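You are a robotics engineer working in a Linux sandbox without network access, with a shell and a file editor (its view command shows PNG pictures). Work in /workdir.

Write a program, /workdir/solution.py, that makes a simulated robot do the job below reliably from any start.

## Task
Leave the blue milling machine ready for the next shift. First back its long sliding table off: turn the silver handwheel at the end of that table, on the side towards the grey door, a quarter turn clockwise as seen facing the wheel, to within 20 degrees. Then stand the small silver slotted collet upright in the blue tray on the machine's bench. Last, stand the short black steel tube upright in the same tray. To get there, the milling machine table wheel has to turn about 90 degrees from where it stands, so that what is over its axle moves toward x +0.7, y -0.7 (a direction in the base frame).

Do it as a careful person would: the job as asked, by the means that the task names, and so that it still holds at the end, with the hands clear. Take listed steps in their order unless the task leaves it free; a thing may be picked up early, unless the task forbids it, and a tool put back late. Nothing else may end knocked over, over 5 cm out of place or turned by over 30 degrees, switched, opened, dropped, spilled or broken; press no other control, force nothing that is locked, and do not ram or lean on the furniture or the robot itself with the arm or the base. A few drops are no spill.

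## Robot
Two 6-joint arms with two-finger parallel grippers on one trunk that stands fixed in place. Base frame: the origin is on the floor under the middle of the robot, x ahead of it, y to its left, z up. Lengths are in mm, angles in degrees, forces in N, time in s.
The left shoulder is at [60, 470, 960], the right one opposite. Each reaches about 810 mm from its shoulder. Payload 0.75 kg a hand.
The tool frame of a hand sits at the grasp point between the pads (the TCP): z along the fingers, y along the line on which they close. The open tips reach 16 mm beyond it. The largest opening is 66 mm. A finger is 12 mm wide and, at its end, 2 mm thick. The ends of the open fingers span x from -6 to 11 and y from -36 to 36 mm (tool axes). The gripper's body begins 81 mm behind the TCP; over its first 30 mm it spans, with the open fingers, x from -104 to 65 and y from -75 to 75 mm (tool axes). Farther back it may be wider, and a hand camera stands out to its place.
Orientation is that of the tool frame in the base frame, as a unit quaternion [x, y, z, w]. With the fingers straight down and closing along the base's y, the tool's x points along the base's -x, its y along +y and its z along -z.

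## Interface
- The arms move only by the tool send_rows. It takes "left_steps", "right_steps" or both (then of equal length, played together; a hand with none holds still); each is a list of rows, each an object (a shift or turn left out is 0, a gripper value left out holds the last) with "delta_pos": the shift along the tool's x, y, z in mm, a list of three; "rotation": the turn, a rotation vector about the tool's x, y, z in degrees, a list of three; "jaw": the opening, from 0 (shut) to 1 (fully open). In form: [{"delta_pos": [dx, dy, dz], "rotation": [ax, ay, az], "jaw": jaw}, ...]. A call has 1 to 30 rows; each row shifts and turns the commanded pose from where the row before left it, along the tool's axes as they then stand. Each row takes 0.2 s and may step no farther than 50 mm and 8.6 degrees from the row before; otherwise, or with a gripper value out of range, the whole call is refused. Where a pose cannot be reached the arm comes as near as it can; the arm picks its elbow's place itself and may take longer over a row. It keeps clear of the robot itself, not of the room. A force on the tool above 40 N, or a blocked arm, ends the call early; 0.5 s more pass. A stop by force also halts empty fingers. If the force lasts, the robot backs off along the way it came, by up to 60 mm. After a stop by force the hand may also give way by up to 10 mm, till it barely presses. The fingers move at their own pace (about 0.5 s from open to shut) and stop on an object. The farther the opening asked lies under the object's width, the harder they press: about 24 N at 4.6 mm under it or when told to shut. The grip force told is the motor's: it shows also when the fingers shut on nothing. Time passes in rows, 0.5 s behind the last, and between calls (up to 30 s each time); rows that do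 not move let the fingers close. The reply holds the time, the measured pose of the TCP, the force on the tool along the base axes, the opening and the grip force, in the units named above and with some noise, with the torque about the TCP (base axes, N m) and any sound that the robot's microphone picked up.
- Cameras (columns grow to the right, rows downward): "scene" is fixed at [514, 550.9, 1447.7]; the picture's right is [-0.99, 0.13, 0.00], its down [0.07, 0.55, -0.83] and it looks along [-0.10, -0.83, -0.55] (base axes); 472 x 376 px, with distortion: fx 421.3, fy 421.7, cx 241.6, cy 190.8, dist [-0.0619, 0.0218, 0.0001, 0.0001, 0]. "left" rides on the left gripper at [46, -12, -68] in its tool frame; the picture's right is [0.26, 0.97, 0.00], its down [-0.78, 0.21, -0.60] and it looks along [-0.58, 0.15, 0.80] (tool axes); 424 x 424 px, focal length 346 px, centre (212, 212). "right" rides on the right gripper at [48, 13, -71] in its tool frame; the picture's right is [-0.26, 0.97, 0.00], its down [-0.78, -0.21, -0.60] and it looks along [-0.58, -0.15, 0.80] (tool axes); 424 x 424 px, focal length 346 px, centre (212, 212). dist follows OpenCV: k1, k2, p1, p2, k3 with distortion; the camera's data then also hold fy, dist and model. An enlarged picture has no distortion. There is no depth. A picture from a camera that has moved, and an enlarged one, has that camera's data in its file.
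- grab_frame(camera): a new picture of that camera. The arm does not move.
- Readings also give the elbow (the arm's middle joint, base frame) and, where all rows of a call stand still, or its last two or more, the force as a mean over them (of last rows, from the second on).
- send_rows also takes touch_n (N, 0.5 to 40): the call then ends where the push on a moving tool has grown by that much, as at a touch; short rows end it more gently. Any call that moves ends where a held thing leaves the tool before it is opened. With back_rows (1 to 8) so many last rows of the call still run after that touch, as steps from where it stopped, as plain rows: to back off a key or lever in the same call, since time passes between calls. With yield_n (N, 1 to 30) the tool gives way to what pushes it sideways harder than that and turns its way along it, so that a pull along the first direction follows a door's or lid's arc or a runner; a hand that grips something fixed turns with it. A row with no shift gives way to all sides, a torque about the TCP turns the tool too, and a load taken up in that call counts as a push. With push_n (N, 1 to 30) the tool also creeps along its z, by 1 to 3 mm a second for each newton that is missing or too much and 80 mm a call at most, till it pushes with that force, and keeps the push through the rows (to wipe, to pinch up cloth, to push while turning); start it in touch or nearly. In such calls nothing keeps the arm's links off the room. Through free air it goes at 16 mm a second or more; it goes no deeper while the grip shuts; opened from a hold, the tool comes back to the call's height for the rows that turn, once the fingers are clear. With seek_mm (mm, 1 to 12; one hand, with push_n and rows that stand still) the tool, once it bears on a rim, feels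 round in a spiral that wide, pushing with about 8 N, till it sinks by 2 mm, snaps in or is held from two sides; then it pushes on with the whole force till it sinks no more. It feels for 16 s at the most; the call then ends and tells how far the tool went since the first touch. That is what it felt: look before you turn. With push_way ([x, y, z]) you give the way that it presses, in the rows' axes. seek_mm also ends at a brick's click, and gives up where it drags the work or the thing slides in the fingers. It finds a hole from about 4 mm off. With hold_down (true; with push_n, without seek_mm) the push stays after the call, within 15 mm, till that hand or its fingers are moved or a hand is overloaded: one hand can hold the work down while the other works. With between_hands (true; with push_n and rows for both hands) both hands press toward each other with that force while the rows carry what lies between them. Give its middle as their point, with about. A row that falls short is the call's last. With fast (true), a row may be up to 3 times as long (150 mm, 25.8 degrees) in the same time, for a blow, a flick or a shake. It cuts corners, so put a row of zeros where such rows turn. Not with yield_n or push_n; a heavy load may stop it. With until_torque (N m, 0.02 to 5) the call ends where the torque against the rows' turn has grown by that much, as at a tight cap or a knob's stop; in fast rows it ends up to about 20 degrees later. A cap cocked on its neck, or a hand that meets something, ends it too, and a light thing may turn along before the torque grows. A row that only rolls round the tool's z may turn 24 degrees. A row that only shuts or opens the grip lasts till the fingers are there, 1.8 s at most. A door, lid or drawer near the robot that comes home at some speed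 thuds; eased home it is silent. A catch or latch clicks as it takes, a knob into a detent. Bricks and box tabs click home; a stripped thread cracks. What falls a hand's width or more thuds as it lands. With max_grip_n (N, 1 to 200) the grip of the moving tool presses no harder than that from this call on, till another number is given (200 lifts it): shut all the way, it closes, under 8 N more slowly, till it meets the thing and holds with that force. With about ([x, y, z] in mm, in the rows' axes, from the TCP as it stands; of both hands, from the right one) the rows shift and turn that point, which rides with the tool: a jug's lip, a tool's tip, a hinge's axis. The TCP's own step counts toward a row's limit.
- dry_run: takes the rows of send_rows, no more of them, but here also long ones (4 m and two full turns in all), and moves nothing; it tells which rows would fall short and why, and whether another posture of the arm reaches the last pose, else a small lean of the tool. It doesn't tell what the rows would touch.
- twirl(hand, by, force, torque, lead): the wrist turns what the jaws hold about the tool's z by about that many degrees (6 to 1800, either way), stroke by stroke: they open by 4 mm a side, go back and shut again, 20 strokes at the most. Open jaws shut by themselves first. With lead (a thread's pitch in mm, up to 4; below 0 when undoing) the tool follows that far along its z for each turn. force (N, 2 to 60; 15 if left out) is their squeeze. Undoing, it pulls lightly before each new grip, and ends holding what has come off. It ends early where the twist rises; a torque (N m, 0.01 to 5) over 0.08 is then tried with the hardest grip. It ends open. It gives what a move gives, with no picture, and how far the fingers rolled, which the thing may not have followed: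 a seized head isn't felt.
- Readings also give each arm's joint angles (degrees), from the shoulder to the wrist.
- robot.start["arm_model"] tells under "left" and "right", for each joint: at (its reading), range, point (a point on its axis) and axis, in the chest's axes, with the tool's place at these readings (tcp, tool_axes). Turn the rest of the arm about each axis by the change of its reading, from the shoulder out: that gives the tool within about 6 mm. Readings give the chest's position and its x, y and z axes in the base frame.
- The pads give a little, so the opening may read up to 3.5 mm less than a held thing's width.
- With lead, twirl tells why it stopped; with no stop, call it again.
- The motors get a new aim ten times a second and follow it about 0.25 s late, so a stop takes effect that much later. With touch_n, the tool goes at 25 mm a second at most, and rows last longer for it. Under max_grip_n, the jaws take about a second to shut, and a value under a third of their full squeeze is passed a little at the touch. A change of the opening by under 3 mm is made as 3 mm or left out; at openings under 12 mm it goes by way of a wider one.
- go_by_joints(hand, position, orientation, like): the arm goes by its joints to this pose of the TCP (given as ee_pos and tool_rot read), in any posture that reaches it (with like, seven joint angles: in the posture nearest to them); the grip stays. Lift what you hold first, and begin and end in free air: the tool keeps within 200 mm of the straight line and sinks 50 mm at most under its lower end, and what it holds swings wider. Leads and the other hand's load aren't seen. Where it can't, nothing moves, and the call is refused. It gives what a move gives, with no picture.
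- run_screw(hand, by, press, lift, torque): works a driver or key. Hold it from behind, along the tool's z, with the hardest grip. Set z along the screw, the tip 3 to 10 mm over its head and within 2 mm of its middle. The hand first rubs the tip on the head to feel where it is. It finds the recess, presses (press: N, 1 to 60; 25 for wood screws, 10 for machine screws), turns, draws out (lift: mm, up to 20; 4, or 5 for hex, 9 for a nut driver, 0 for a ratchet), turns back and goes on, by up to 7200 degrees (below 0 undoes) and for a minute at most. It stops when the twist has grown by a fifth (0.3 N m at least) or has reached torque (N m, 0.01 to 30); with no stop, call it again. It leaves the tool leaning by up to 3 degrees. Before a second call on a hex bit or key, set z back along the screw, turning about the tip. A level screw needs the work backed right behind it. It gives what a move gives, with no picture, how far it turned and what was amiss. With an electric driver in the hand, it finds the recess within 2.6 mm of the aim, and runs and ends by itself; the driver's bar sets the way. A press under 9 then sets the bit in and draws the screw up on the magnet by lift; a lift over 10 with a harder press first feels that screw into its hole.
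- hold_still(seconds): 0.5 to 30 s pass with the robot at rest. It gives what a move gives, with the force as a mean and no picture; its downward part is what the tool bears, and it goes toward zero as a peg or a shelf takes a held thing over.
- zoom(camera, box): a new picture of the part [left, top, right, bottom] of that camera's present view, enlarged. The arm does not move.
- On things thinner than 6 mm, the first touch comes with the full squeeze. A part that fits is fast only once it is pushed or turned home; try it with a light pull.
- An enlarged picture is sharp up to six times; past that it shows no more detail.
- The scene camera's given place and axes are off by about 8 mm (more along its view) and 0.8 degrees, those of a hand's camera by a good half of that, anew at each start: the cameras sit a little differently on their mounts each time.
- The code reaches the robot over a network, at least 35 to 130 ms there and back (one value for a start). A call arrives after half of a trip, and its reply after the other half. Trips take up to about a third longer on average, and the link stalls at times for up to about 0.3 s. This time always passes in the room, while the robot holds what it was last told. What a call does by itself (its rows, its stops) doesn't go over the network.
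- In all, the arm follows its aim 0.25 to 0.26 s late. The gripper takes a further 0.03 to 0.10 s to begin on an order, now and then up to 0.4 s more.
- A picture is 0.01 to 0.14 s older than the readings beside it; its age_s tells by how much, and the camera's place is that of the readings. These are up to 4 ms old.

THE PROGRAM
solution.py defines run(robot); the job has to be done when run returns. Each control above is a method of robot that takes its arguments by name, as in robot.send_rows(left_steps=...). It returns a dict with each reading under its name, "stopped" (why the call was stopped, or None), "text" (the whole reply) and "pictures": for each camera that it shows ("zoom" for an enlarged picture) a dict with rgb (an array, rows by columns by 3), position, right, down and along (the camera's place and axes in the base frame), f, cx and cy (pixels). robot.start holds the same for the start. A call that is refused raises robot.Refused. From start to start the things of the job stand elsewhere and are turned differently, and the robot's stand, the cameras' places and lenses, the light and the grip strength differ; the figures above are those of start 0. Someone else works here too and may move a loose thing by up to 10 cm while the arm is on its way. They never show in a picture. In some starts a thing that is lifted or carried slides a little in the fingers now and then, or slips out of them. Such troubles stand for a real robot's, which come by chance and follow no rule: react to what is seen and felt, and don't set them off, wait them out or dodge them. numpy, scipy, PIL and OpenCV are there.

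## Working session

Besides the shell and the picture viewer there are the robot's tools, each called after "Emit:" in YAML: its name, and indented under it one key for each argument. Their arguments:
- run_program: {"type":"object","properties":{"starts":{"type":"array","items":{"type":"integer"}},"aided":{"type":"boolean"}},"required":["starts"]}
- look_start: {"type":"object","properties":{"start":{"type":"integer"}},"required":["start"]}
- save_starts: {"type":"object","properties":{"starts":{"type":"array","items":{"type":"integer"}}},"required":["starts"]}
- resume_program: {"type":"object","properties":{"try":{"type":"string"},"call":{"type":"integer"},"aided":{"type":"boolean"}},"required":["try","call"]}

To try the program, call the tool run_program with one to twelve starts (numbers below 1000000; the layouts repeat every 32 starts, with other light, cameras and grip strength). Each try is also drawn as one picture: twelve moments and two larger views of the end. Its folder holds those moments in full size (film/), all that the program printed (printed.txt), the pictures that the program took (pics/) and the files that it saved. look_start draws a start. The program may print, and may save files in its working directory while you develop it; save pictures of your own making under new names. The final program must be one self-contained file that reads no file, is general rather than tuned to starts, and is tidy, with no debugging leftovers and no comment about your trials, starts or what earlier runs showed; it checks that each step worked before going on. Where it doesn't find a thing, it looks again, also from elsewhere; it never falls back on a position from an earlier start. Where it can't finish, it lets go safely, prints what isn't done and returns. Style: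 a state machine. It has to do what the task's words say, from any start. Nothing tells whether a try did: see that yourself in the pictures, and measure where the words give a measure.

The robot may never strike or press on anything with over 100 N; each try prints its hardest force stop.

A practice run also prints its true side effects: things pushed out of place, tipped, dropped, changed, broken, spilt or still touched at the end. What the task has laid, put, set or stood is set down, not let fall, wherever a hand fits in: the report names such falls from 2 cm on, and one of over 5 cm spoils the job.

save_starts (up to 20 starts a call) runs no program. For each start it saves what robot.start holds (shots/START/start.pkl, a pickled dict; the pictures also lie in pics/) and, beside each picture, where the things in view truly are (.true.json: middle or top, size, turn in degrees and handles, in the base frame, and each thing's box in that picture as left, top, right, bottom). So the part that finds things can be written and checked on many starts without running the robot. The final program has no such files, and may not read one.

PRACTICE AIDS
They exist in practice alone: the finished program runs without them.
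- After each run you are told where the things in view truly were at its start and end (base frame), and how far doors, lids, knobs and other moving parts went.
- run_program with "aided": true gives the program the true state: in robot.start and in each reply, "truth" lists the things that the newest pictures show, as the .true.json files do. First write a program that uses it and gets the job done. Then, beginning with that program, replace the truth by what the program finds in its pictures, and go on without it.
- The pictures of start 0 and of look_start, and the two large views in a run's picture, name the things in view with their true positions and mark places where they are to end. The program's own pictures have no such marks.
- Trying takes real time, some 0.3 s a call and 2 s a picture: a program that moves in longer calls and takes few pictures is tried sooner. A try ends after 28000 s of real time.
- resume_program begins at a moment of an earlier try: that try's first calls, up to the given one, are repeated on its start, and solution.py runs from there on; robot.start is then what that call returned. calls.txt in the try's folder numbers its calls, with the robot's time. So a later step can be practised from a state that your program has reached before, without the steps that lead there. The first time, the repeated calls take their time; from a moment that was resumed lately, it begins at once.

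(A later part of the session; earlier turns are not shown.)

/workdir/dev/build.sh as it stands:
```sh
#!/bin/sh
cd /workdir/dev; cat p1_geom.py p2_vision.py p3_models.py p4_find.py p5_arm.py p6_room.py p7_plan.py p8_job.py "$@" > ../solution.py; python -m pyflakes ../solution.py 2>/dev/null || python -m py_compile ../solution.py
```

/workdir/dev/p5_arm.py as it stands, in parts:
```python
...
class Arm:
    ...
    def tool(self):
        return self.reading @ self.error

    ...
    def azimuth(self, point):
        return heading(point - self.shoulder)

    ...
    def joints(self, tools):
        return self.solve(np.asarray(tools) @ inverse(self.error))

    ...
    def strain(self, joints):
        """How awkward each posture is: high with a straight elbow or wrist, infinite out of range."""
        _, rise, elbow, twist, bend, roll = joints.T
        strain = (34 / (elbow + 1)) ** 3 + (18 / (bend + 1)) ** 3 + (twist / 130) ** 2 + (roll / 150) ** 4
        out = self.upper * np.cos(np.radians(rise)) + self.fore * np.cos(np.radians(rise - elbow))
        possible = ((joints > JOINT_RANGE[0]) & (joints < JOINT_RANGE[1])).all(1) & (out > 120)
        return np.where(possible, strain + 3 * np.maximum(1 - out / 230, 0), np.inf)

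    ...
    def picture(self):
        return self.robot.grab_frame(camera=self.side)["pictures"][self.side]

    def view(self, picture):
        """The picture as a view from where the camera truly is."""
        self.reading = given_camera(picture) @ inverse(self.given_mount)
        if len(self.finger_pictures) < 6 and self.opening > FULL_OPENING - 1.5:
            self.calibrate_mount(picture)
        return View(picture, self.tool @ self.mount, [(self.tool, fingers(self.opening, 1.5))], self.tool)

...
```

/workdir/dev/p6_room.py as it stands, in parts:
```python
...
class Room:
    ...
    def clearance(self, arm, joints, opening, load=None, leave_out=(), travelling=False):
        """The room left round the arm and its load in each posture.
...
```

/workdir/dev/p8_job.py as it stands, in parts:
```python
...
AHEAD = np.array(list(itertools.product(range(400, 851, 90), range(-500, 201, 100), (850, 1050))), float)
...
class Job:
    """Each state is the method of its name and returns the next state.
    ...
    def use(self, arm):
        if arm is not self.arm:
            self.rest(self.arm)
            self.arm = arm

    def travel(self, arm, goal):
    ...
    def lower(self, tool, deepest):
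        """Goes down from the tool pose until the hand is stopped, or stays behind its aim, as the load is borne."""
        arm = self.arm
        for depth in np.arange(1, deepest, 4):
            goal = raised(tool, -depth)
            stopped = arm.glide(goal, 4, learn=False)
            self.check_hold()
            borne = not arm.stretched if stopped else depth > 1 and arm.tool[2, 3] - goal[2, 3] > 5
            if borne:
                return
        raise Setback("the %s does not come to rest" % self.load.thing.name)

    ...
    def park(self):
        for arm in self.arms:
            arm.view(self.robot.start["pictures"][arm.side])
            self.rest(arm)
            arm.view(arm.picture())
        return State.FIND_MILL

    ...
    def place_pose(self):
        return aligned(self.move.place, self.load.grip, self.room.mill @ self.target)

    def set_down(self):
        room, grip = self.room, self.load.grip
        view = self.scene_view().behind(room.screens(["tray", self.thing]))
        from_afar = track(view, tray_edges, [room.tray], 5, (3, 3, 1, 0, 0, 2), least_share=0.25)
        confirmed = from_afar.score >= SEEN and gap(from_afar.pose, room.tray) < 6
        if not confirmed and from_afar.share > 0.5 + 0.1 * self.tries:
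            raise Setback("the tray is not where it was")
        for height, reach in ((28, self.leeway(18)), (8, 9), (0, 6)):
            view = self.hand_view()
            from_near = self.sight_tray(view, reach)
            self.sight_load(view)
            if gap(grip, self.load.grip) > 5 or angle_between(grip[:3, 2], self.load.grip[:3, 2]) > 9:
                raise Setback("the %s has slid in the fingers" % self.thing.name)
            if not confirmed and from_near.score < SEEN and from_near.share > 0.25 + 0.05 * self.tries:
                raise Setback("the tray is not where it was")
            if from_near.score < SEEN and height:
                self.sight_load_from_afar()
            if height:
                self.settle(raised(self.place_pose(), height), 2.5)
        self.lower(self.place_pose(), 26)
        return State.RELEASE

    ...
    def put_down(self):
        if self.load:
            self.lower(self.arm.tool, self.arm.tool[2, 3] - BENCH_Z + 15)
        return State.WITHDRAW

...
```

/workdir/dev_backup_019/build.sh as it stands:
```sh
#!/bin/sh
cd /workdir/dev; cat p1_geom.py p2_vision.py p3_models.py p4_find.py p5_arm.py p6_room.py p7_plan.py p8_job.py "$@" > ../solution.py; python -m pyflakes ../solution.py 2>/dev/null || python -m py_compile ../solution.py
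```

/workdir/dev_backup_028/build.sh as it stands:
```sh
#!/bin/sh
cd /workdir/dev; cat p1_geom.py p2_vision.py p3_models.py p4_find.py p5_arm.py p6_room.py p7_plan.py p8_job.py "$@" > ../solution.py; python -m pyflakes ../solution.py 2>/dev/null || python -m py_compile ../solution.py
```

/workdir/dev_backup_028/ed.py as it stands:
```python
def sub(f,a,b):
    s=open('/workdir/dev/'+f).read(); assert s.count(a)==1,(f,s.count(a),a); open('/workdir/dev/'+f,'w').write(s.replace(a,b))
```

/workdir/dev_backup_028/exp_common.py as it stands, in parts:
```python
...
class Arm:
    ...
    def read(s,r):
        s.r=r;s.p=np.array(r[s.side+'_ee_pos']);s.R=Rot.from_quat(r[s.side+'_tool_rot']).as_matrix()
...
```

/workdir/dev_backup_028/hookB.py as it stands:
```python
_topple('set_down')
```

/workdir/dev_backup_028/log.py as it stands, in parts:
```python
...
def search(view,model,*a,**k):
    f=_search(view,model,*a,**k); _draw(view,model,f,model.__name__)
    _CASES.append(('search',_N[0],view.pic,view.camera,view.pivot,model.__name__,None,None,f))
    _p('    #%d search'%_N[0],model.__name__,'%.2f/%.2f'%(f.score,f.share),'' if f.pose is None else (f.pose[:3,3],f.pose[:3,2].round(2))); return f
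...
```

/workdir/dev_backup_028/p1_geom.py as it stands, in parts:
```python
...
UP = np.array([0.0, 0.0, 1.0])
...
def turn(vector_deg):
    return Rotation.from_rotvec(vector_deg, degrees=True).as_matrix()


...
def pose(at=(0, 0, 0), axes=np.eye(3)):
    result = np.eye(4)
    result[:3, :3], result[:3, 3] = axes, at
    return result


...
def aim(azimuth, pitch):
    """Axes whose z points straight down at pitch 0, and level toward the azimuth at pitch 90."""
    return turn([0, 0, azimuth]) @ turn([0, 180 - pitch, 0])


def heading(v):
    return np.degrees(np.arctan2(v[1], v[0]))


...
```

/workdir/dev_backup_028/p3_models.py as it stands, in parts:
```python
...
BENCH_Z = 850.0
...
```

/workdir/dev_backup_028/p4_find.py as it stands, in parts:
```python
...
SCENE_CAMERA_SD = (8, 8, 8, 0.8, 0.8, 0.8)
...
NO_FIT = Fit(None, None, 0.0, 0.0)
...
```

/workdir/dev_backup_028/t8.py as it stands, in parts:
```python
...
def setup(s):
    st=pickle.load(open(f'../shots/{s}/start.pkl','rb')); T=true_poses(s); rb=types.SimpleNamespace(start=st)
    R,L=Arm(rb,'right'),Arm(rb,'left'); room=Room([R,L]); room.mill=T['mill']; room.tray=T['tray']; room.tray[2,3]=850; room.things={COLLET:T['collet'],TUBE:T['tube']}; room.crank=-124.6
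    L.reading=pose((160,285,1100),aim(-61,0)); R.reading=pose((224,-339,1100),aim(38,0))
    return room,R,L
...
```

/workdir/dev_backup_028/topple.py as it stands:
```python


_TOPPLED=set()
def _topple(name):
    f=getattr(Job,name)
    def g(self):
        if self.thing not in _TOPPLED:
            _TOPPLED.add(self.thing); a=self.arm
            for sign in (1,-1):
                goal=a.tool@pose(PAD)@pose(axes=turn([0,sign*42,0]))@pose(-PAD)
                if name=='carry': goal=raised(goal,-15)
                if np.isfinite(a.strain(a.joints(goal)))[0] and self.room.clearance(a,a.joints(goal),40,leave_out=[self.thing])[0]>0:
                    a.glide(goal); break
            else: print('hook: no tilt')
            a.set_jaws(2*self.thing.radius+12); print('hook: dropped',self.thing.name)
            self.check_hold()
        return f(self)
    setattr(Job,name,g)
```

```bash
cd /workdir/runs/029_start122; awk '/^READ_WHEEL/{c++} c>=1 {print} /^SURVEY/{exit}' log.txt | grep -E 'wheel|^[A-Z]|SETBACK|\] *$' | grep -vE '^      t.* 66\.[0-9] | 65\.[0-9] ' | cut -c1-170 | head -50
```

```text
READ_WHEEL cpu 7 err [0. 0. 0.] [0. 0. 0.]
    mount right 3 [-3.1  3.5 10. ]
    #2 wheel 0.59/1.00 angle -122.7 moved [ 1.9 15.3  0. ] hand [-0.2 -1.9  6.4] [ 3.  -2.6 -1.6]
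GRIP_CRANK cpu 8 err [-4.5 -0.8 -4.8] [ 1.7 -3.9  0.3]
    mount right 4 [-3.2  3.2 10.2]
    #3 wheel 0.62/0.83 angle -123.3 moved [ 1.3 -0.2  0. ] hand [-0.3  0.   1.9] [ 0.6 -0.7 -3.6]
    mount right 5 [-3.2  3.2 10.2]
    #4 wheel 0.64/0.81 angle -124.5 moved [ 0.1 -0.1  0. ] hand [-0.3  0.3  0.5] [-0.2  0.1 -0.1]
      t 31.1 r 3 at [ 738.  -247.4 1009. ] q [ 19.  34.  38. -12.  31. -72.] lead [-0.   1.   1.1 -0.9 -1.2  0.5] F [-6. -2.  1.] 15.6 11.0 [-1.1] 
TURN_CRANK cpu 10 err [-5.1 -2.6 -6.5] [ 2.8 -1.   2.3]
      t 32.6 r 4 at [ 732.6 -248.3 1013.1] q [ 20.  35.  37. -12.  34. -71.] lead [ 0.5  3.4  0.5 -0.7 -0.5  0.3] F [  1.  -2. -11.] 15.8 11.7 [6.3] 
      t 33.9 r 4 at [ 728.  -248.9 1017.7] q [ 20.  35.  36. -12.  37. -71.] lead [ 0.5  3.5  0.2 -0.5 -0.3  0.4] F [18.  5. -8.] 16.0 12.7 [13.2] 
      t 35.3 r 4 at [ 723.8 -249.1 1023.5] q [ 20.  36.  36. -12.  39. -70.] lead [ 0.5  3.4 -0.3 -0.6 -0.   0.3] F [  9.   1. -10.] 16.1 13.0 [20.9] 
      t 36.7 r 4 at [ 722.  -249.3 1027.2] q [ 20.  36.  36. -12.  40. -70.] lead [ 0.5  3.8 -0.3 -0.5  0.1  0.5] F [24.  7. -8.] 16.0 12.2 [27.1] 
      t 38.1 r 4 at [ 720.9 -249.4 1029.2] q [ 20.  37.  36. -12.  41. -70.] lead [ 0.5  4.2 -0.6 -0.6  0.   0.4] F [ 17.   5. -11.] 16.0 12.3 [29.6] 
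      t 39.4 r 4 at [ 719.4 -249.3 1032.5] q [ 20.  37.  35. -12.  42. -70.] lead [ 0.4  4.6 -0.2 -0.7 -1.1 -0.2] F [31. 11. -3.] 16.0 12.5 [33.9] 
      t 40.8 r 4 at [ 718.6 -249.2 1035.2] q [ 21.  37.  34. -12.  43. -69.] lead [ 0.4  4.8 -0.4 -0.7 -1.3 -0.1] F [ -8.  -5. -20.] 16.1 12.8 [37.3] 
      t 42.2 r 4 at [ 718.7 -247.8 1056.6] q [ 21.  37.  33. -13.  44. -69.] lead [ 0.3  3.8 -0.  -0.4 -0.9 -0.1] F [  3.   0. -10.] 15.6 10.5 [65.2] 
      t 43.1 r 2 at [ 718.7 -247.5 1057.5] q [ 21.  37.  32. -13.  44. -69.] lead [-0.   1.1  0.6 -0.5 -0.8  0.2] F [-30. -12. -13.] 15.6 11.3 [66.0] 
READ_WHEEL cpu 10 err [-5.1 -2.6 -6.5] [ 2.8 -1.   2.3]
    mount right 6 [-3.2  3.2 10.2]
    #5 wheel 0.61/1.00 angle 168.3 moved [ 0.4 -2.8  0. ] hand [-0.1  0.4  2.3] [ 0.8 -1.3  1. ]
  SETBACK the crank is not where it was
RECOVER cpu 12 err [-7.2 -2.3 -7.5] [ 2.2 -2.4  1.3]
READ_WHEEL cpu 12 err [-7.2 -2.3 -7.5] [ 2.2 -2.4  1.3]
    #6 wheel 0.63/1.00 angle 168.8 moved [ 3.2 -5.1  0. ] hand [-0.4  0.6 -0.2] [ 1.1 -0.1  0.9]
GRIP_CRANK cpu 13 err [-7.2 -1.6 -7.3] [ 1.1 -3.2  1.3]
    #7 wheel 0.68/1.00 angle 168.1 moved [-4.3  6.1  0. ] hand [ 0.9 -1.3  1. ] [-0.2 -0.3 -2.1]
    #8 wheel 0.67/0.97 angle 168.2 moved [-0.1  0.3  0. ] hand [ 0.2 -0.8  0. ] [-0.  -0.3 -0.1]
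      t 69.6 r 3 at [ 717.9 -248.3 1060.3] q [ 20.  41.  42. -12.  33. -71.] lead [-0.1  0.3  0.1 -0.9 -0.3  0.7] F [-13.  -3.   0.] 15.8 11.1 [70.0] 
TURN_CRANK cpu 15 err [-5.  -2.9 -7.2] [ 1.8 -1.2  2.1]
      t 71.0 r 4 at [ 720.1 -248.  1066. ] q [ 20.  41.  41. -12.  32. -73.] lead [-0.1  2.9  0.  -1.3 -1.1  0.8] F [ 1.  2. -7.] 15.6 10.4 [78.0] 
      t 72.4 r 4 at [ 723.2 -247.8 1072.8] q [ 20.  41.  41. -12.  30. -73.] lead [-0.2  2.8 -0.3 -0.5 -0.9 -0.2] F [ -6.  -2. -11.] 15.6 11.8 [87.6] 
      t 73.8 r 4 at [ 724.9 -247.5 1076.8] q [ 20.  41.  40. -12.  30. -73.] lead [-0.2  2.7 -0.1 -0.5 -1.2 -0.2] F [-2. -0. -9.] 16.0 12.5 [92.9] 
      t 74.8 r 2 at [ 725.2 -247.7 1077.9] q [ 20.  41.  40. -12.  29. -73.] lead [ 0.1  1.1  0.2 -0.2 -0.2  0.2] F [-6. -3. -3.] 16.0 13.4 [94.3] 
READ_WHEEL cpu 15 err [-5.  -2.9 -7.2] [ 1.8 -1.2  2.1]
    #9 wheel 0.62/1.00 angle 140.3 moved [ 3.  -7.3  0. ] hand [-0.4  0.9  3. ] [ 1.  -1.1  0.9]
SURVEY cpu 16 err [-7.5 -2.  -8.9] [ 1.  -2.6  1.6]
```

```bash
cd /workdir/dev; python - <<'EOF'
from ed import sub
sub('p8_job.py','arm.tool[2, 3] - goal[2, 3] > 5','arm.tool[2, 3] - goal[2, 3] > 8')
sub('p8_job.py','self.lower(self.place_pose(), 26)','self.lower(self.place_pose(), 48)')
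sub('p8_job.py','self.arm.tool[2, 3] - BENCH_Z + 15)','self.arm.tool[2, 3] - BENCH_Z + 35)')
EOF
./build.sh log.py topple.py hookB.py; echo built
```

```text
built
```

Emit:
run_program:
  starts: [123,124,125,126]
  aided: true

```text
start 123: the program ran to its end; ended at 305 s after 136 calls; force stops 1, the hardest at 40 N; side effects: collet tipped; collet was dropped, not set down; collet was let fall 6 cm into its place; picture: runs/030_start123/film.png
truly, at the start (base frame, mm): milling machine table wheel middle [747.0, -325.0, 1046.0], turned to -0.0 degrees (shut -7200.0, open 7200.0); collet middle [438.0, 55.0, 867.0], turned -125.0 degrees; out tray top [628.0, -148.0, 855.0], turned 18.0 degrees; steel spacer middle [549.0, -63.0, 880.0], turned -75.0 degrees; dispatch tray middle [628.0, -148.0, 871.0], turned 18.0 degrees
truly, at the end (base frame, mm): milling machine table wheel middle [745.0, -324.0, 1053.0], turned to 91.0 degrees (shut -7200.0, open 7200.0); collet middle [646.0, -159.0, 865.0], turned 60.0 degrees; out tray top [647.0, -130.0, 854.0], turned 19.0 degrees; steel spacer middle [549.0, -63.0, 880.0], turned -75.0 degrees
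truly, parts that move: milling machine table wheel turns from -7200 (shut) to 7200 (open) degrees: -0 at the start, -0.7 to 91 on the way, 91 at the end; milling machine table slides from -60 (shut) to 60 (open) mm: -0 at the start, -0 to 0.8 on the way, 0.8 at the end; milling machine vice jaw slides from -1 (shut) to 46 (open) mm: -0 at the start, -0 to -0 on the way, -0 at the end; mill drawer unit chucks drawer slides from 0 (shut) to 257 (open) mm: 0 at the start, 0 to 0 on the way, 0 at the end; mill drawer unit parallels drawer slides from 0 (shut) to 257 (open) mm: 0 at the start, 0 to 0 on the way, 0 at the end; milling machine saddle slides from -20 (shut) to 40 (open) mm: -0 at the start, -0 to -0 on the way, -0 at the end
GRASP: the collet is not where it was
hook: dropped collet
SET_DOWN: the collet has left the fingers
CARRY: the collet has left the fingers
PLAN: no arm can take the collet
  stop: 243.7 stopped in row 5 (right hand): the force on the tool passed its limit  [ 24.  27.  31.  12.  64. -54.]
GRASP: the right hand stays 29 mm from its aim
PLAN: no arm can take the collet
PLAN: no arm can take the collet
PLAN: no arm can take the collet
PLAN: no arm can take the collet
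PLAN: no arm can take the collet
PLAN: no arm can take the collet
PLAN: no arm can take the collet
PLAN: no arm can take the collet
Not done: stand the collet in the tray; stand the tube in the tray; see that both stand.
end: setbacks 13 cpu 104 {'tube': array([547., -63., 880.]), 'collet': array([ 642., -156.,  867.])}

start 124: the program ran to its end; ended at 1503 s after 596 calls; force stops 0; side effects: collet tipped; collet was dropped, not set down; collet was let fall 5 cm into its place; picture: runs/030_start124/film.png
truly, at the start (base frame, mm): milling machine table wheel middle [747.0, -325.0, 1046.0], turned to -0.0 degrees (shut -7200.0, open 7200.0); collet middle [410.0, -14.0, 867.0], turned -52.0 degrees; out tray top [665.0, -216.0, 855.0], turned -178.0 degrees; steel spacer middle [479.0, 98.0, 880.0], turned 52.0 degrees
truly, at the end (base frame, mm): milling machine table wheel middle [746.0, -325.0, 1053.0], turned to 98.4 degrees (shut -7200.0, open 7200.0); collet middle [595.0, -227.0, 873.0], turned -82.0 degrees; out tray top [654.0, -216.0, 855.0], turned -179.0 degrees; steel spacer middle [479.0, 98.0, 880.0], turned 52.0 degrees
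truly, parts that move: milling machine table wheel turns from -7200 (shut) to 7200 (open) degrees: -0 at the start, -0.1 to 98.4 on the way, 98.4 at the end; milling machine cross wheel turns from -2400 (shut) to 4800 (open) degrees: -0 at the start, -0 to -0 on the way, -0 at the end; milling machine table slides from -60 (shut) to 60 (open) mm: -0 at the start, -0 to 0.8 on the way, 0.8 at the end; milling machine vice jaw slides from -1 (shut) to 46 (open) mm: 0 at the start, 0 to 0 on the way, -0 at the end; mill drawer unit chucks drawer slides from 0 (shut) to 257 (open) mm: 0 at the start, 0 to 0 on the way, 0 at the end; mill drawer unit parallels drawer slides from 0 (shut) to 257 (open) mm: 0 at the start, 0 to 0 on the way, 0 at the end; milling machine saddle slides from -20 (shut) to 40 (open) mm: -0 at the start, -0 to -0 on the way, -0 at the end; milling machine spindle turns from 0 (shut) to 360 (open) degrees: 0 at the start, 0 to 0 on the way, 0 at the end
READ_WHEEL: the crank is not where it was
hook: dropped collet
SET_DOWN: the collet has left the fingers
SURVEY: the collet is not to be found
SURVEY: the collet is not to be found
APPROACH: the collet is not where it was
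SURVEY: the collet is not to be found
SURVEY: the collet is not to be found
SURVEY: the collet is not to be found
SURVEY: the collet is not to be found
SURVEY: the collet is not to be found
SURVEY: the collet is not to be found
SURVEY: the collet is not to be found
SURVEY: the collet is not to be found
SURVEY: the collet is not to be found
Not done: stand the collet in the tray; stand the tube in the tray; see that both stand.
end: setbacks 14 cpu 556 {'tube': array([470., 105., 880.]), 'collet': array([479., 130., 867.])}

start 125: the program ran to its end; ended at 252 s after 147 calls; force stops 0; side effects: collet was dropped, not set down; collet was let fall 5 cm into its place; picture: runs/030_start125/film.png
truly, at the start (base frame, mm): milling machine table wheel middle [676.0, -395.0, 1046.0], turned to -0.0 degrees (shut -7200.0, open 7200.0); collet middle [385.0, -21.0, 867.0], turned 77.0 degrees; out tray top [605.0, -226.0, 854.0], turned -65.0 degrees; steel spacer middle [514.0, -100.0, 880.0], turned -31.0 degrees; dispatch tray middle [605.0, -226.0, 870.0], turned -65.0 degrees
truly, at the end (base frame, mm): milling machine table wheel middle [675.0, -395.0, 1053.0], turned to 95.6 degrees (shut -7200.0, open 7200.0); collet middle [622.0, -248.0, 871.0], turned 30.0 degrees; out tray top [606.0, -226.0, 854.0], turned -65.0 degrees; steel spacer middle [590.0, -202.0, 884.0], turned -29.0 degrees
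truly, parts that move: milling machine table wheel turns from -7200 (shut) to 7200 (open) degrees: -0 at the start, -0.1 to 95.7 on the way, 95.6 at the end; milling machine table slides from -60 (shut) to 60 (open) mm: -0 at the start, -0 to 0.8 on the way, 0.8 at the end; milling machine vice jaw slides from -1 (shut) to 46 (open) mm: -0 at the start, -0 to -0 on the way, -0 at the end; mill drawer unit chucks drawer slides from 0 (shut) to 257 (open) mm: 0 at the start, 0 to 0 on the way, 0 at the end; mill drawer unit parallels drawer slides from 0 (shut) to 257 (open) mm: 0 at the start, 0 to 0 on the way, 0 at the end; milling machine saddle slides from -20 (shut) to 40 (open) mm: -0 at the start, -0 to -0 on the way, -0 at the end; milling machine cross wheel turns from -2400 (shut) to 4800 (open) degrees: -0 at the start, -0 to -0 on the way, -0 at the end
hook: no tilt
hook: dropped collet
SET_DOWN: the collet has left the fingers
hook: no tilt
hook: dropped tube
SET_DOWN: the tube has left the fingers
Done: the wheel is turned by 95 degrees, and the collet and the tube stand in the tray.
end: setbacks 2 cpu 55 {'tube': array([ 586., -209.,  884.]), 'collet': array([ 617., -255.,  872.])}

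start 126: the program ran to its end; ended at 223 s after 90 calls; force stops 0; side effects: collet tipped; collet was dropped, not set down; collet was let fall 8 cm into its place; picture: runs/030_start126/film.png
truly, at the start (base frame, mm): milling machine table wheel middle [807.0, -152.0, 1046.0], turned to -0.0 degrees (shut -7200.0, open 7200.0); collet middle [343.0, -153.0, 867.0], turned 41.0 degrees; out tray top [659.0, -58.0, 854.0], turned -14.0 degrees; steel spacer middle [332.0, 19.0, 880.0], turned 1.0 degrees; dispatch tray middle [659.0, -58.0, 870.0], turned -14.0 degrees
truly, at the end (base frame, mm): milling machine table wheel middle [806.0, -153.0, 1052.0], turned to 89.4 degrees (shut -7200.0, open 7200.0); collet middle [612.0, -86.0, 865.0], turned -14.0 degrees; out tray top [655.0, -72.0, 854.0], turned -13.0 degrees; steel spacer middle [332.0, 19.0, 880.0], turned 1.0 degrees
truly, parts that move: milling machine table wheel turns from -7200 (shut) to 7200 (open) degrees: -0 at the start, -0.4 to 89.7 on the way, 89.4 at the end; milling machine cross wheel turns from -2400 (shut) to 4800 (open) degrees: -0 at the start, -0 to -0 on the way, -0 at the end; milling machine table slides from -60 (shut) to 60 (open) mm: -0 at the start, -0 to 0.7 on the way, 0.7 at the end; milling machine vice jaw slides from -1 (shut) to 46 (open) mm: 0 at the start, 0 to 0 on the way, 0 at the end; mill drawer unit chucks drawer slides from 0 (shut) to 257 (open) mm: 0 at the start, 0 to 0 on the way, 0 at the end; mill drawer unit parallels drawer slides from 0 (shut) to 257 (open) mm: 0 at the start, 0 to 0 on the way, 0 at the end; milling machine saddle slides from -20 (shut) to 40 (open) mm: -0 at the start, -0 to -0 on the way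, -0 at the end
READ_WHEEL: the crank is not where it was
hook: dropped collet
SET_DOWN: the collet has left the fingers
PLAN: no arm can take the collet
PLAN: no arm can take the collet
PLAN: no arm can take the collet
PLAN: no arm can take the collet
PLAN: no arm can take the collet
PLAN: no arm can take the collet
PLAN: no arm can take the collet
PLAN: no arm can take the collet
PLAN: no arm can take the collet
PLAN: no arm can take the collet
PLAN: no arm can take the collet
PLAN: no arm can take the collet
Not done: stand the collet in the tray; stand the tube in the tray; see that both stand.
end: setbacks 14 cpu 104 {'tube': array([339.,  36., 880.]), 'collet': array([620., -73., 867.])}
```

```bash
cd /workdir/runs; for d in 00* 01* 022* 023*; do if grep -q "left the fingers\|slid in" $d/printed.txt 2>/dev/null && ! grep -q hook $d/printed.txt; then echo "$d: $(grep 'left the fingers\|slid in' $d/printed.txt | tr '\n' ';')"; fi; done; for s in 123 124 126; do ls 030_start$s/film | tail -3 | tr '\n' ' '; done; echo; grep -h 'search collet\|track collet' 030_start124/log.txt | sed -n 8,22p | cut -c1-130
```

```text
013_start9: GRASP: the collet has left the fingers;
014_start22: CARRY: the collet has left the fingers;
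015_start22: SET_DOWN: the collet has slid in the fingers;SET_DOWN: the collet has slid in the fingers;
015_start30: SET_DOWN: the collet has slid in the fingers;SET_DOWN: the collet has slid in the fingers;SET_DOWN: the collet has slid in the fingers;
015_start9: CARRY: the collet has left the fingers;
016_start4: CARRY: the tube has left the fingers;SET_DOWN: the tube has slid in the fingers;
017_start12: SET_DOWN: the collet has slid in the fingers;
017_start16: SET_DOWN: the tube has slid in the fingers;
017_start8: SET_DOWN: the tube has slid in the fingers;
018_start19: SET_DOWN: the tube has slid in the fingers;
018_start20: SET_DOWN: the tube has slid in the fingers;SET_DOWN: the tube has slid in the fingers;SET_DOWN: the tube has slid in the fingers;SET_DOWN: the tube has slid in the fingers;SET_DOWN: the tube has slid in the fingers;
018_start21: SET_DOWN: the tube has slid in the fingers;
018_start29: GRASP: the tube has left the fingers;
022_start102: GRASP: the tube has left the fingers;
022_start105: GRASP: the tube has left the fingers;
022_start98: GRASP: the tube has left the fingers;
022_start99: GRASP: the collet has left the fingers;
023_start115: SET_DOWN: the tube has slid in the fingers;
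09_256s.png 10_284s.png 11_305s.png 09_1088s.png 10_1271s.png 11_1503s.png 09_187s.png 10_206s.png 11_223s.png 
    #20 search collet_edges 0.37/1.00 (array([482.9, 119.3, 866.9]), array([ 0., -0.,  1.]))
    #22 search collet_edges 0.22/0.75 (array([674.8, -65.1, 867. ]), array([-0.,  0.,  1.]))
    #23 search collet_edges 0.35/0.78 (array([688. , -63.2, 862.2]), array([-0.7,  0.7, -0.1]))
    #24 track collet_edges 0.34/0.78 at [688.  -63.1 862.2] moved [-0.   0.1  0. ] [-1.  -0.7  1. ] hand [ 0.  0. -0.] [0. 0. 0.]
    #25 track collet_edges 0.28/0.85 at [687.3 -63.  861.8] moved [-0.7  0.3 -0.3] [ 24.9 -22.1  -0.3] hand [ 0.  0. -0.] [0. 0. 0
    #26 search collet_edges 0.39/0.51 (array([466.8,  96.5, 866.9]), array([-0., -0.,  1.]))
    #27 search collet_edges 0.43/0.91 (array([564.8,  58.8, 862. ]), array([-0.2,  1. ,  0. ]))
    #28 track collet_edges 0.44/0.93 at [564.7  59.1 862. ] moved [-0.1  0.3 -0. ] [0.6 0.9 0.2] hand [ 0.  0. -0.] [0. 0. 0.]
    #29 track collet_edges 0.35/0.84 at [564.5  60.4 862.1] moved [-0.4  1.6  0.1] [-1.2 -0.4  1.7] hand [ 0.  0. -0.] [0. 0. 0.]
    #30 search collet_edges 0.36/0.50 (array([466.8,  96.6, 867.1]), array([0., 0., 1.]))
    #31 search collet_edges 0.44/0.92 (array([569.4,  44. , 862.2]), array([-0.3,  1. ,  0. ]))
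    #32 track collet_edges 0.44/0.93 at [569.1  44.1 862.1] moved [-0.3  0.1 -0.1] [-0.1  3.2  0.8] hand [ 0.  0. -0.] [0. 0. 0.]
    #33 track collet_edges 0.36/0.84 at [568.2  45.2 862.1] moved [-1.2  1.1 -0.1] [ 16.  -51.4   3.2] hand [ 0.  0. -0.] [0. 0. 0
    #34 search collet_edges 0.39/0.50 (array([466.8,  96.4, 867. ]), array([ 0., -0.,  1.]))
    #35 search collet_edges 0.46/0.88 (array([564.9,  59.8, 862.1]), array([-0.3,  1. ,  0. ]))
```

```bash
cd /workdir/runs; python - <<'EOF'
from PIL import Image
import glob,re
ims=[]
for s in (123,124,126):
    L=open(f'030_start{s}/log.txt').read().split('\n')
    k=[i for i,l in enumerate(L) if 'left the fingers' in l or l.startswith('RECOVER')]
    idx=[int(re.search(r'#(\d+)',l).group(1)) for l in L if 'search collet' in l]
    n=idx[-1] if s!=124 else idx[4]
    ims.append(Image.open(f'030_start{s}/f{n:03d}.jpg').resize((531,423)))
W=Image.new('RGB',(531*3,423))
for i,m in enumerate(ims): W.paste(m,(531*i,0))
W.save('/workdir/view/t.png')
EOF
```

```text
(no output)
```

View /workdir/view/t.png

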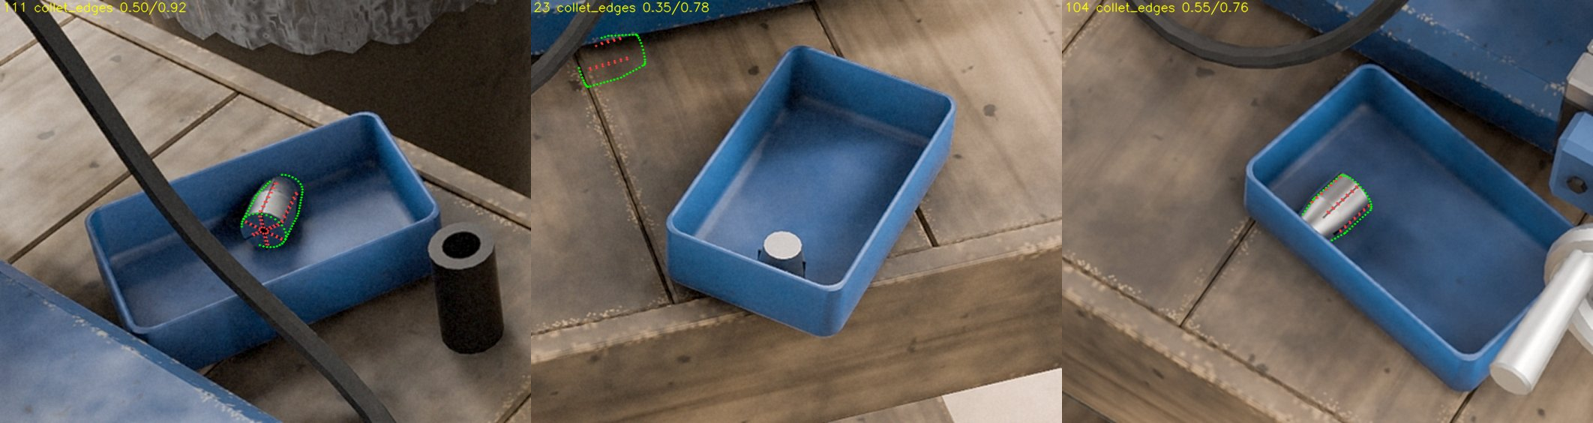

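```bash
cd /workdir/dev; cat > hookC.py <<'EOF'


_fm3=find_mill
def find_mill(view,shoulders,sd):
    return NO_FIT if sd is SCENE_CAMERA_SD else _fm3(view,shoulders,sd)
EOF
./build.sh log.py hookC.py; echo built
```

```text
built
```

Emit:
run_program:
  starts: [127,155,137]
  aided: true

```text
start 127: the program ran to its end; ended at 35 s after 22 calls; force stops 12, the hardest at 52 N; side effects: none; picture: runs/031_start127/film.png
truly, at the start (base frame, mm): milling machine table wheel middle [757.0, -202.0, 1046.0], turned to -0.0 degrees (shut -7200.0, open 7200.0); collet middle [291.0, -72.0, 867.0], turned -140.0 degrees; out tray top [488.0, -175.0, 855.0], turned -11.0 degrees; steel spacer middle [274.0, -185.0, 880.0], turned 16.0 degrees; aluminium block middle [420.0, 530.0, 870.0], turned -80.0 degrees; aluminium block middle [480.0, 440.0, 870.0], turned -10.0 degrees; swarf curl middle [467.0, 520.0, 854.0], turned -7.0 degrees; chip brush middle [307.0, 500.0, 854.0], turned -86.0 degrees; steel block middle [530.0, 560.0, 870.0], turned -85.0 degrees; dispatch tray middle [488.0, -175.0, 871.0], turned -11.0 degrees; swarf curl middle [640.0, 440.0, 855.0], turned -15.0 degrees; swarf curl middle [736.0, 488.0, 855.0], turned -20.0 degrees; swarf curl middle [756.0, 370.0, 854.0], turned -60.0 degrees
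truly, at the end (base frame, mm): milling machine table wheel middle [757.0, -202.0, 1046.0], turned to -0.0 degrees (shut -7200.0, open 7200.0); collet middle [291.0, -72.0, 867.0], turned -140.0 degrees; out tray top [488.0, -175.0, 855.0], turned -11.0 degrees; steel spacer middle [274.0, -185.0, 880.0], turned 16.0 degrees; chip brush middle [307.0, 500.0, 854.0], turned -86.0 degrees; aluminium block middle [420.0, 530.0, 870.0], turned -80.0 degrees; aluminium block middle [480.0, 440.0, 870.0], turned -10.0 degrees; steel block middle [530.0, 560.0, 870.0], turned -85.0 degrees; dispatch tray middle [488.0, -175.0, 871.0], turned -11.0 degrees; swarf curl middle [640.0, 440.0, 855.0], turned -15.0 degrees
truly, parts that move: milling machine table wheel turns from -7200 (shut) to 7200 (open) degrees: -0 at the start, -0 to -0 on the way, -0 at the end; milling machine table slides from -60 (shut) to 60 (open) mm: -0 at the start, -0 to -0 on the way, -0 at the end; milling machine saddle slides from -20 (shut) to 40 (open) mm: -0 at the start, -0 to -0 on the way, -0 at the end; milling machine spindle turns from 0 (shut) to 360 (open) degrees: 0 at the start, 0 to 0 on the way, 0 at the end; milling machine vice jaw slides from -1 (shut) to 46 (open) mm: 0 at the start, 0 to 0 on the way, 0 at the end; milling machine quill slides from 0 (shut) to 50 (open) mm: 0 at the start, 0 to 0 on the way, 0 at the end
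FIND_MILL: the milling machine is not to be seen
  stop: 16.0 stopped in row 14 (left hand): the force on the tool passed its limit  [-11.  79.  74. -26.  74.  34.]
READ_WHEEL: the left arm was stopped on its way
  stop: 17.2 stopped in row 3 (left hand): the force on the tool passed its limit a [-11.  78.  73. -27.  74.  40.]
READ_WHEEL: the left arm was stopped on its way
  stop: 18.4 stopped in row 3 (left hand): the force on the tool passed its limit a [-11.  76.  71. -28.  73.  46.]
READ_WHEEL: the left arm was stopped on its way
  stop: 19.6 stopped in row 3 (left hand): the force on the tool passed its limit a [-10.  75.  70. -29.  72.  52.]
READ_WHEEL: the left arm was stopped on its way
  stop: 20.8 stopped in row 3 (left hand): the force on the tool passed its limit a [-10.  75.  69. -30.  71.  57.]
READ_WHEEL: the left arm was stopped on its way
  stop: 22.0 stopped in row 3 (left hand): the force on the tool passed its limit a [-10.  73.  68. -32.  71.  63.]
READ_WHEEL: the left arm was stopped on its way
  stop: 23.2 stopped in row 3 (left hand): the force on the tool passed its limit a [-10.  72.  67. -32.  70.  66.]
READ_WHEEL: the left arm was stopped on its way
  stop: 24.4 stopped in row 3 (left hand): the force on the tool passed its limit a [-10.  71.  65. -33.  69.  68.]
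READ_WHEEL: the left arm was stopped on its way
  stop: 25.7 stopped in row 4 (left hand): the force on the tool passed its limit a [-10.  68.  63. -35.  66.  71.]
READ_WHEEL: the left arm was stopped on its way
  stop: 27.0 stopped in row 4 (left hand): the force on the tool passed its limit a [-10.  65.  60. -39.  62.  73.]
READ_WHEEL: the left arm was stopped on its way
  stop: 28.3 stopped in row 3 (left hand): the force on the tool passed its limit a [-11.  64.  59. -42.  60.  74.]
READ_WHEEL: the left arm was stopped on its way
  stop: 29.5 stopped in row 3 (left hand): the force on the tool passed its limit a [-11.  63.  58. -44.  58.  77.]
READ_WHEEL: the left arm was stopped on its way
Not done: turn the wheel; stand the collet in the tray; stand the tube in the tray; see that both stand.
end: setbacks 13 cpu 5 {}

start 155: the program ran to its end; ended at 17 s after 9 calls; force stops 0; side effects: none; picture: runs/031_start155/film.png
truly, at the start (base frame, mm): milling machine table wheel middle [747.0, -325.0, 1046.0], turned to -0.0 degrees (shut -7200.0, open 7200.0); collet middle [438.0, 55.0, 867.0], turned -125.0 degrees; out tray top [628.0, -148.0, 855.0], turned 18.0 degrees; steel spacer middle [549.0, -63.0, 880.0], turned -75.0 degrees; dispatch tray middle [628.0, -148.0, 871.0], turned 18.0 degrees
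truly, at the end (base frame, mm): milling machine table wheel middle [747.0, -325.0, 1046.0], turned to -0.0 degrees (shut -7200.0, open 7200.0); collet middle [438.0, 55.0, 867.0], turned -125.0 degrees; out tray top [628.0, -148.0, 855.0], turned 18.0 degrees; steel spacer middle [549.0, -63.0, 880.0], turned -75.0 degrees
truly, parts that move: milling machine table wheel turns from -7200 (shut) to 7200 (open) degrees: -0 at the start, -0 to -0 on the way, -0 at the end
FIND_MILL: the milling machine is not to be seen
READ_WHEEL: there is no clear way for the right arm
READ_WHEEL: there is no clear way for the right arm
READ_WHEEL: there is no clear way for the right arm
READ_WHEEL: there is no clear way for the right arm
READ_WHEEL: there is no clear way for the right arm
READ_WHEEL: there is no clear way for the right arm
READ_WHEEL: there is no clear way for the right arm
READ_WHEEL: there is no clear way for the right arm
READ_WHEEL: there is no clear way for the right arm
READ_WHEEL: there is no clear way for the right arm
READ_WHEEL: there is no clear way for the right arm
READ_WHEEL: there is no clear way for the right arm
Not done: turn the wheel; stand the collet in the tray; stand the tube in the tray; see that both stand.
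end: setbacks 13 cpu 5 {}

start 137: the program ran to its end; ended at 14 s after 11 calls; force stops 0; side effects: none; picture: runs/031_start137/film.png
truly, at the start (base frame, mm): milling machine table wheel middle [807.0, -152.0, 1046.0], turned to -0.0 degrees (shut -7200.0, open 7200.0); collet middle [379.0, -128.0, 867.0], turned 77.0 degrees; out tray top [611.0, -129.0, 855.0], turned 18.0 degrees; steel spacer middle [373.0, -17.0, 880.0], turned 88.0 degrees; dispatch tray middle [611.0, -129.0, 871.0], turned 18.0 degrees
truly, at the end (base frame, mm): milling machine table wheel middle [807.0, -152.0, 1046.0], turned to -0.0 degrees (shut -7200.0, open 7200.0); collet middle [379.0, -128.0, 867.0], turned 77.0 degrees; out tray top [611.0, -129.0, 855.0], turned 18.0 degrees; steel spacer middle [373.0, -17.0, 880.0], turned 88.0 degrees; dispatch tray middle [611.0, -129.0, 871.0], turned 18.0 degrees
truly, parts that move: milling machine table wheel turns from -7200 (shut) to 7200 (open) degrees: -0 at the start, -0 to -0 on the way, -0 at the end
FIND_MILL: the milling machine is not to be seen
FIND_MILL: the milling machine is not to be seen
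READ_WHEEL: there is no clear way for the right arm
READ_WHEEL: there is no clear way for the right arm
READ_WHEEL: there is no clear way for the right arm
READ_WHEEL: there is no clear way for the right arm
READ_WHEEL: there is no clear way for the right arm
READ_WHEEL: there is no clear way for the right arm
READ_WHEEL: there is no clear way for the right arm
READ_WHEEL: there is no clear way for the right arm
READ_WHEEL: there is no clear way for the right arm
READ_WHEEL: there is no clear way for the right arm
READ_WHEEL: there is no clear way for the right arm
WITHDRAW: there is no clear way for the right arm
Not done: turn the wheel; stand the collet in the tray; stand the tube in the tray; see that both stand.
end: setbacks 14 cpu 8 {}
```

```bash
cd /workdir/runs; for s in 127 155 137; do grep -E 'mill ' 031_start$s/log.txt | head; done; python - <<'EOF'
from PIL import Image
ims=[Image.open(f'/workdir/runs/031_start{s}/f{n:03d}.jpg').resize((450,450)) for s,n in ((127,1),(155,1),(137,1),(137,2))]
W=Image.new('RGB',(450*4,450))
for i,m in enumerate(ims): W.paste(m,(450*i,0))
W.save('/workdir/view/t.png')
EOF
grep -h '#1 mill' 02[23]*/log.txt 01[789]*/log.txt | awk '{print $3}' | sort | tr '\n' ' '
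```

```text
    #1 mill 0.34/0.96
  mill [ 724.3 -235.     0. ] 65.37829820356261
    #1 mill 0.42/1.00
  mill [ 836.8 -224.     0. ] 61.95995404940168
    #1 mill 0.28/0.30
    #2 mill 0.51/0.94
  mill [623.2  68.2   0. ] 98.80449794282453
0.44/0.88 0.45/0.67 0.45/0.88 0.45/0.89 0.45/0.89 0.46/0.72 0.46/0.86 0.46/0.88 0.46/0.90 0.47/0.73 0.47/0.88 0.47/0.88 0.48/0.75 0.48/0.80 0.48/0.80 0.48/0.84 0.49/0.73 0.49/0.78 0.49/0.82 0.50/0.72 0.50/0.75 0.50/0.81 0.50/0.86 0.51/0.69 0.51/0.79 0.51/0.80 0.51/0.86 0.51/0.87 0.51/0.88 0.52/0.70 0.52/0.73 0.52/0.75 0.52/0.81 0.52/0.83 0.53/0.71 0.53/0.79 0.54/0.67 0.54/0.68 0.54/0.76 0.54/0.81 0.54/0.81 0.54/0.89 0.55/0.76 0.55/0.79 0.56/0.72 0.56/0.80 0.56/0.80 0.56/0.87 0.58/0.69 
```

View /workdir/view/t.png

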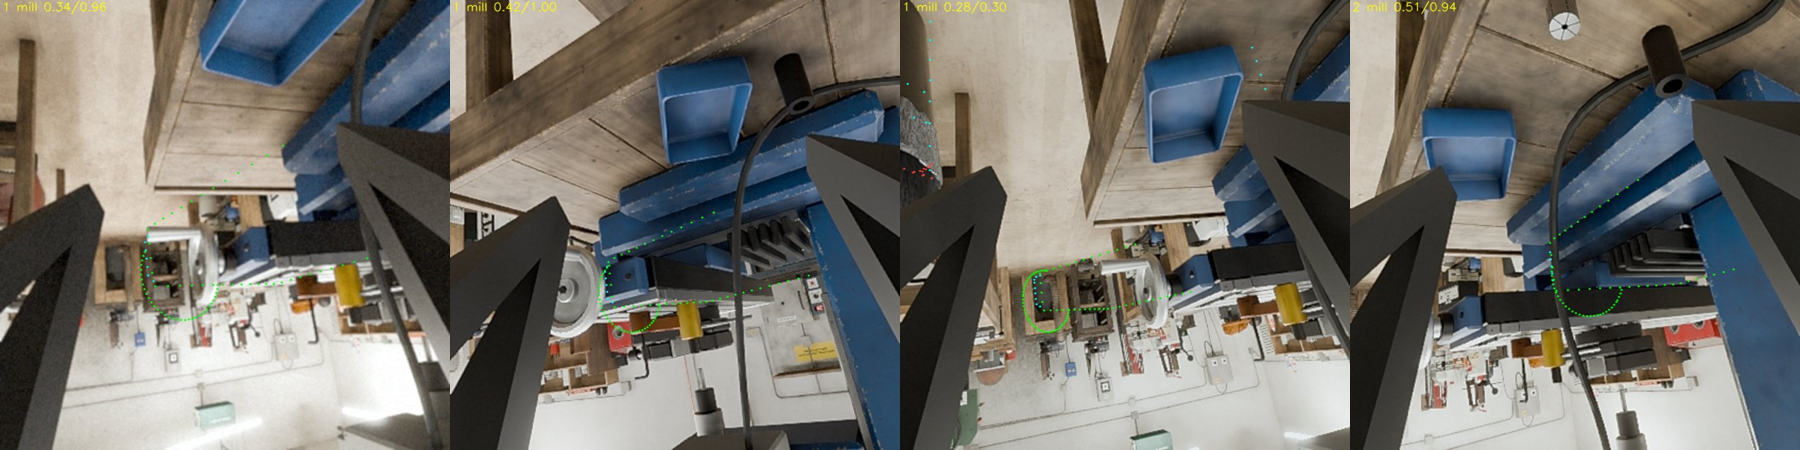

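```bash
cd /workdir/dev; cat dbg.py | head -50; cat > t22.py <<'EOF'
from t8 import *
for s in range(0,32):
    room,R,L=setup(s); out='%d mill %s %.0f'%(s,room.mill[:2,3],heading(room.mill[:3,0]))
    for arm in (R,L):
        for off in (-20,0,20):
            az=arm.azimuth(np.array([625,-150,950.]))+off
            t=pose(arm.shoulder+turn(UP*az)@[215,0,270],aim(az,15)); q=arm.joints(t)
            out+=' %.0f'%room.clearance(arm,q,66,travelling=True)[0]
    if s%4==0 or s>26: print(out,q,arm.strain(q))
EOF
python t22.py
```

```text
import sys,pickle,json,glob,os
import numpy as np, cv2
np.set_printoptions(suppress=True,linewidth=200,precision=2)
def load(*parts):
    g={}
    exec(compile(''.join(open('/workdir/dev/'+p+'.py').read() for p in parts),'parts','exec'),g); return g
def draw(view,items,scale=2,gamma=.75,crop=None):
    im=cv2.resize(((view.rgb/255.)**gamma*255).astype(np.uint8),None,fx=scale,fy=scale,interpolation=cv2.INTER_CUBIC)
    col=[(255,60,60),(255,255,0),(0,255,255),(0,255,0)]
    for model,frame,cam in items:
        _,px,n,k,_=view.project(model,frame,cam if cam is not None else view.camera)
        for p,kk in zip(px,k): cv2.circle(im,tuple(np.round(((p+.5)*scale-.5)*8).astype(int).tolist()),8,col[kk],-1,cv2.LINE_AA,3)
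    return im
def label(im,t): cv2.putText(im,t,(3,13),0,.45,(255,255,0),1,cv2.LINE_AA); return im
def tile(ims,cols,path='/workdir/view/t.png'):
    h=max(i.shape[0] for i in ims);w=max(i.shape[1] for i in ims); M=np.zeros((h*((len(ims)+cols-1)//cols),w*cols,3),np.uint8)
    for k,i in enumerate(ims): M[h*(k//cols):h*(k//cols)+i.shape[0],w*(k%cols):w*(k%cols)+i.shape[1]]=i
    cv2.imwrite(path,M[...,::-1])
def truth(s):
    T={}
    for ss in (s%32,s%32+32):
      for c in ['scene','left','right']:
        f=f'/workdir/shots/{ss}/pics/000_{c}.true.json'
        if os.path.exists(f):
            for t in json.load(open(f))['things']: T.setdefault(t['name'],t)
    return T
def true_poses(s):
    from scipy.spatial.transform import Rotation as R
    T=truth(s); w=T['milling machine table wheel']
    def P(at,yaw):
        M=np.eye(4);M[:3,:3]=R.from_euler('z',yaw,degrees=True).as_matrix();M[:3,3]=at;return M
    o=dict(mill=P([w['pivot'][0],w['pivot'][1],0],np.degrees(np.arctan2(w['axis'][1],w['axis'][0]))-90))
    tr=T['out tray']; o['tray']=P([tr['top'][0],tr['top'][1],tr['top'][2]-4],tr['yaw'])
    o['collet']=P(T['collet']['centre'],T['collet']['yaw']); o['tube']=P(T['steel spacer']['centre'],0)
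    return o
0 mill [ 750. -325.] -45 80 80 80 80 80 80 [[-28. 106.  72.  -0. 109.   0.]] [1.]
4 mill [ 760. -200.] 0 80 80 80 80 53 53 [[-28. 106.  72.   0. 109.  -0.]] [1.]
8 mill [ 810. -150.] 0 80 80 80 80 80 56 [[-28. 106.  72.   0. 109.  -0.]] [1.]
12 mill [ 760. -200.] 0 80 80 80 80 54 53 [[-28. 106.  72.  -0. 109.   0.]] [1.]
16 mill [ 810. -150.] 0 80 80 80 80 80 57 [[-28. 106.  72.  -0. 109.   0.]] [1.]
20 mill [ 608. -537.] -45 80 80 80 80 80 80 [[-28. 106.  72.  -0. 109.   0.]] [1.]
24 mill [ 810. -150.] 0 80 80 80 80 80 56 [[-28. 106.  72.   0. 109.  -0.]] [1.]
27 mill [ 750. -325.] -45 80 80 80 80 80 80 [[-28. 106.  72.  -0. 109.   0.]] [1.]
28 mill [ 750. -325.] -45 80 80 80 80 80 80 [[-28. 106.  72.  -0. 109.  -0.]] [1.]
29 mill [ 679. -396.] -45 80 80 80 80 80 80 [[-28. 106.  72.  -0. 109.   0.]] [1.]
30 mill [ 810. -150.] 0 80 80 80 80 80 56 [[-28. 106.  72.  -0. 109.   0.]] [1.]
31 mill [ 760. -200.] 0 80 80 80 80 54 53 [[-28. 106.  72.  -0. 109.   0.]] [1.]
```

```bash
cd /workdir/dev; cat > e7.py <<'EOF'


import pickle
def run(robot):
    j=Job(robot); j.park(); out=[]
    for arm in j.arms:
        j.use(arm)
        for off in (0,-20,20):
            az=arm.azimuth(AHEAD.mean(0))+off
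            j.travel(arm,pose(arm.shoulder+turn(UP*az)@[215,0,270],aim(az,15)))
            p=arm.picture(); v=arm.view(p)
            out.append((arm.side,off,p,v.camera,arm.tool,arm.opening))
    pickle.dump(out,open('looks.pkl','wb'))
EOF
./build.sh e7.py
```

```text
(no output)
```

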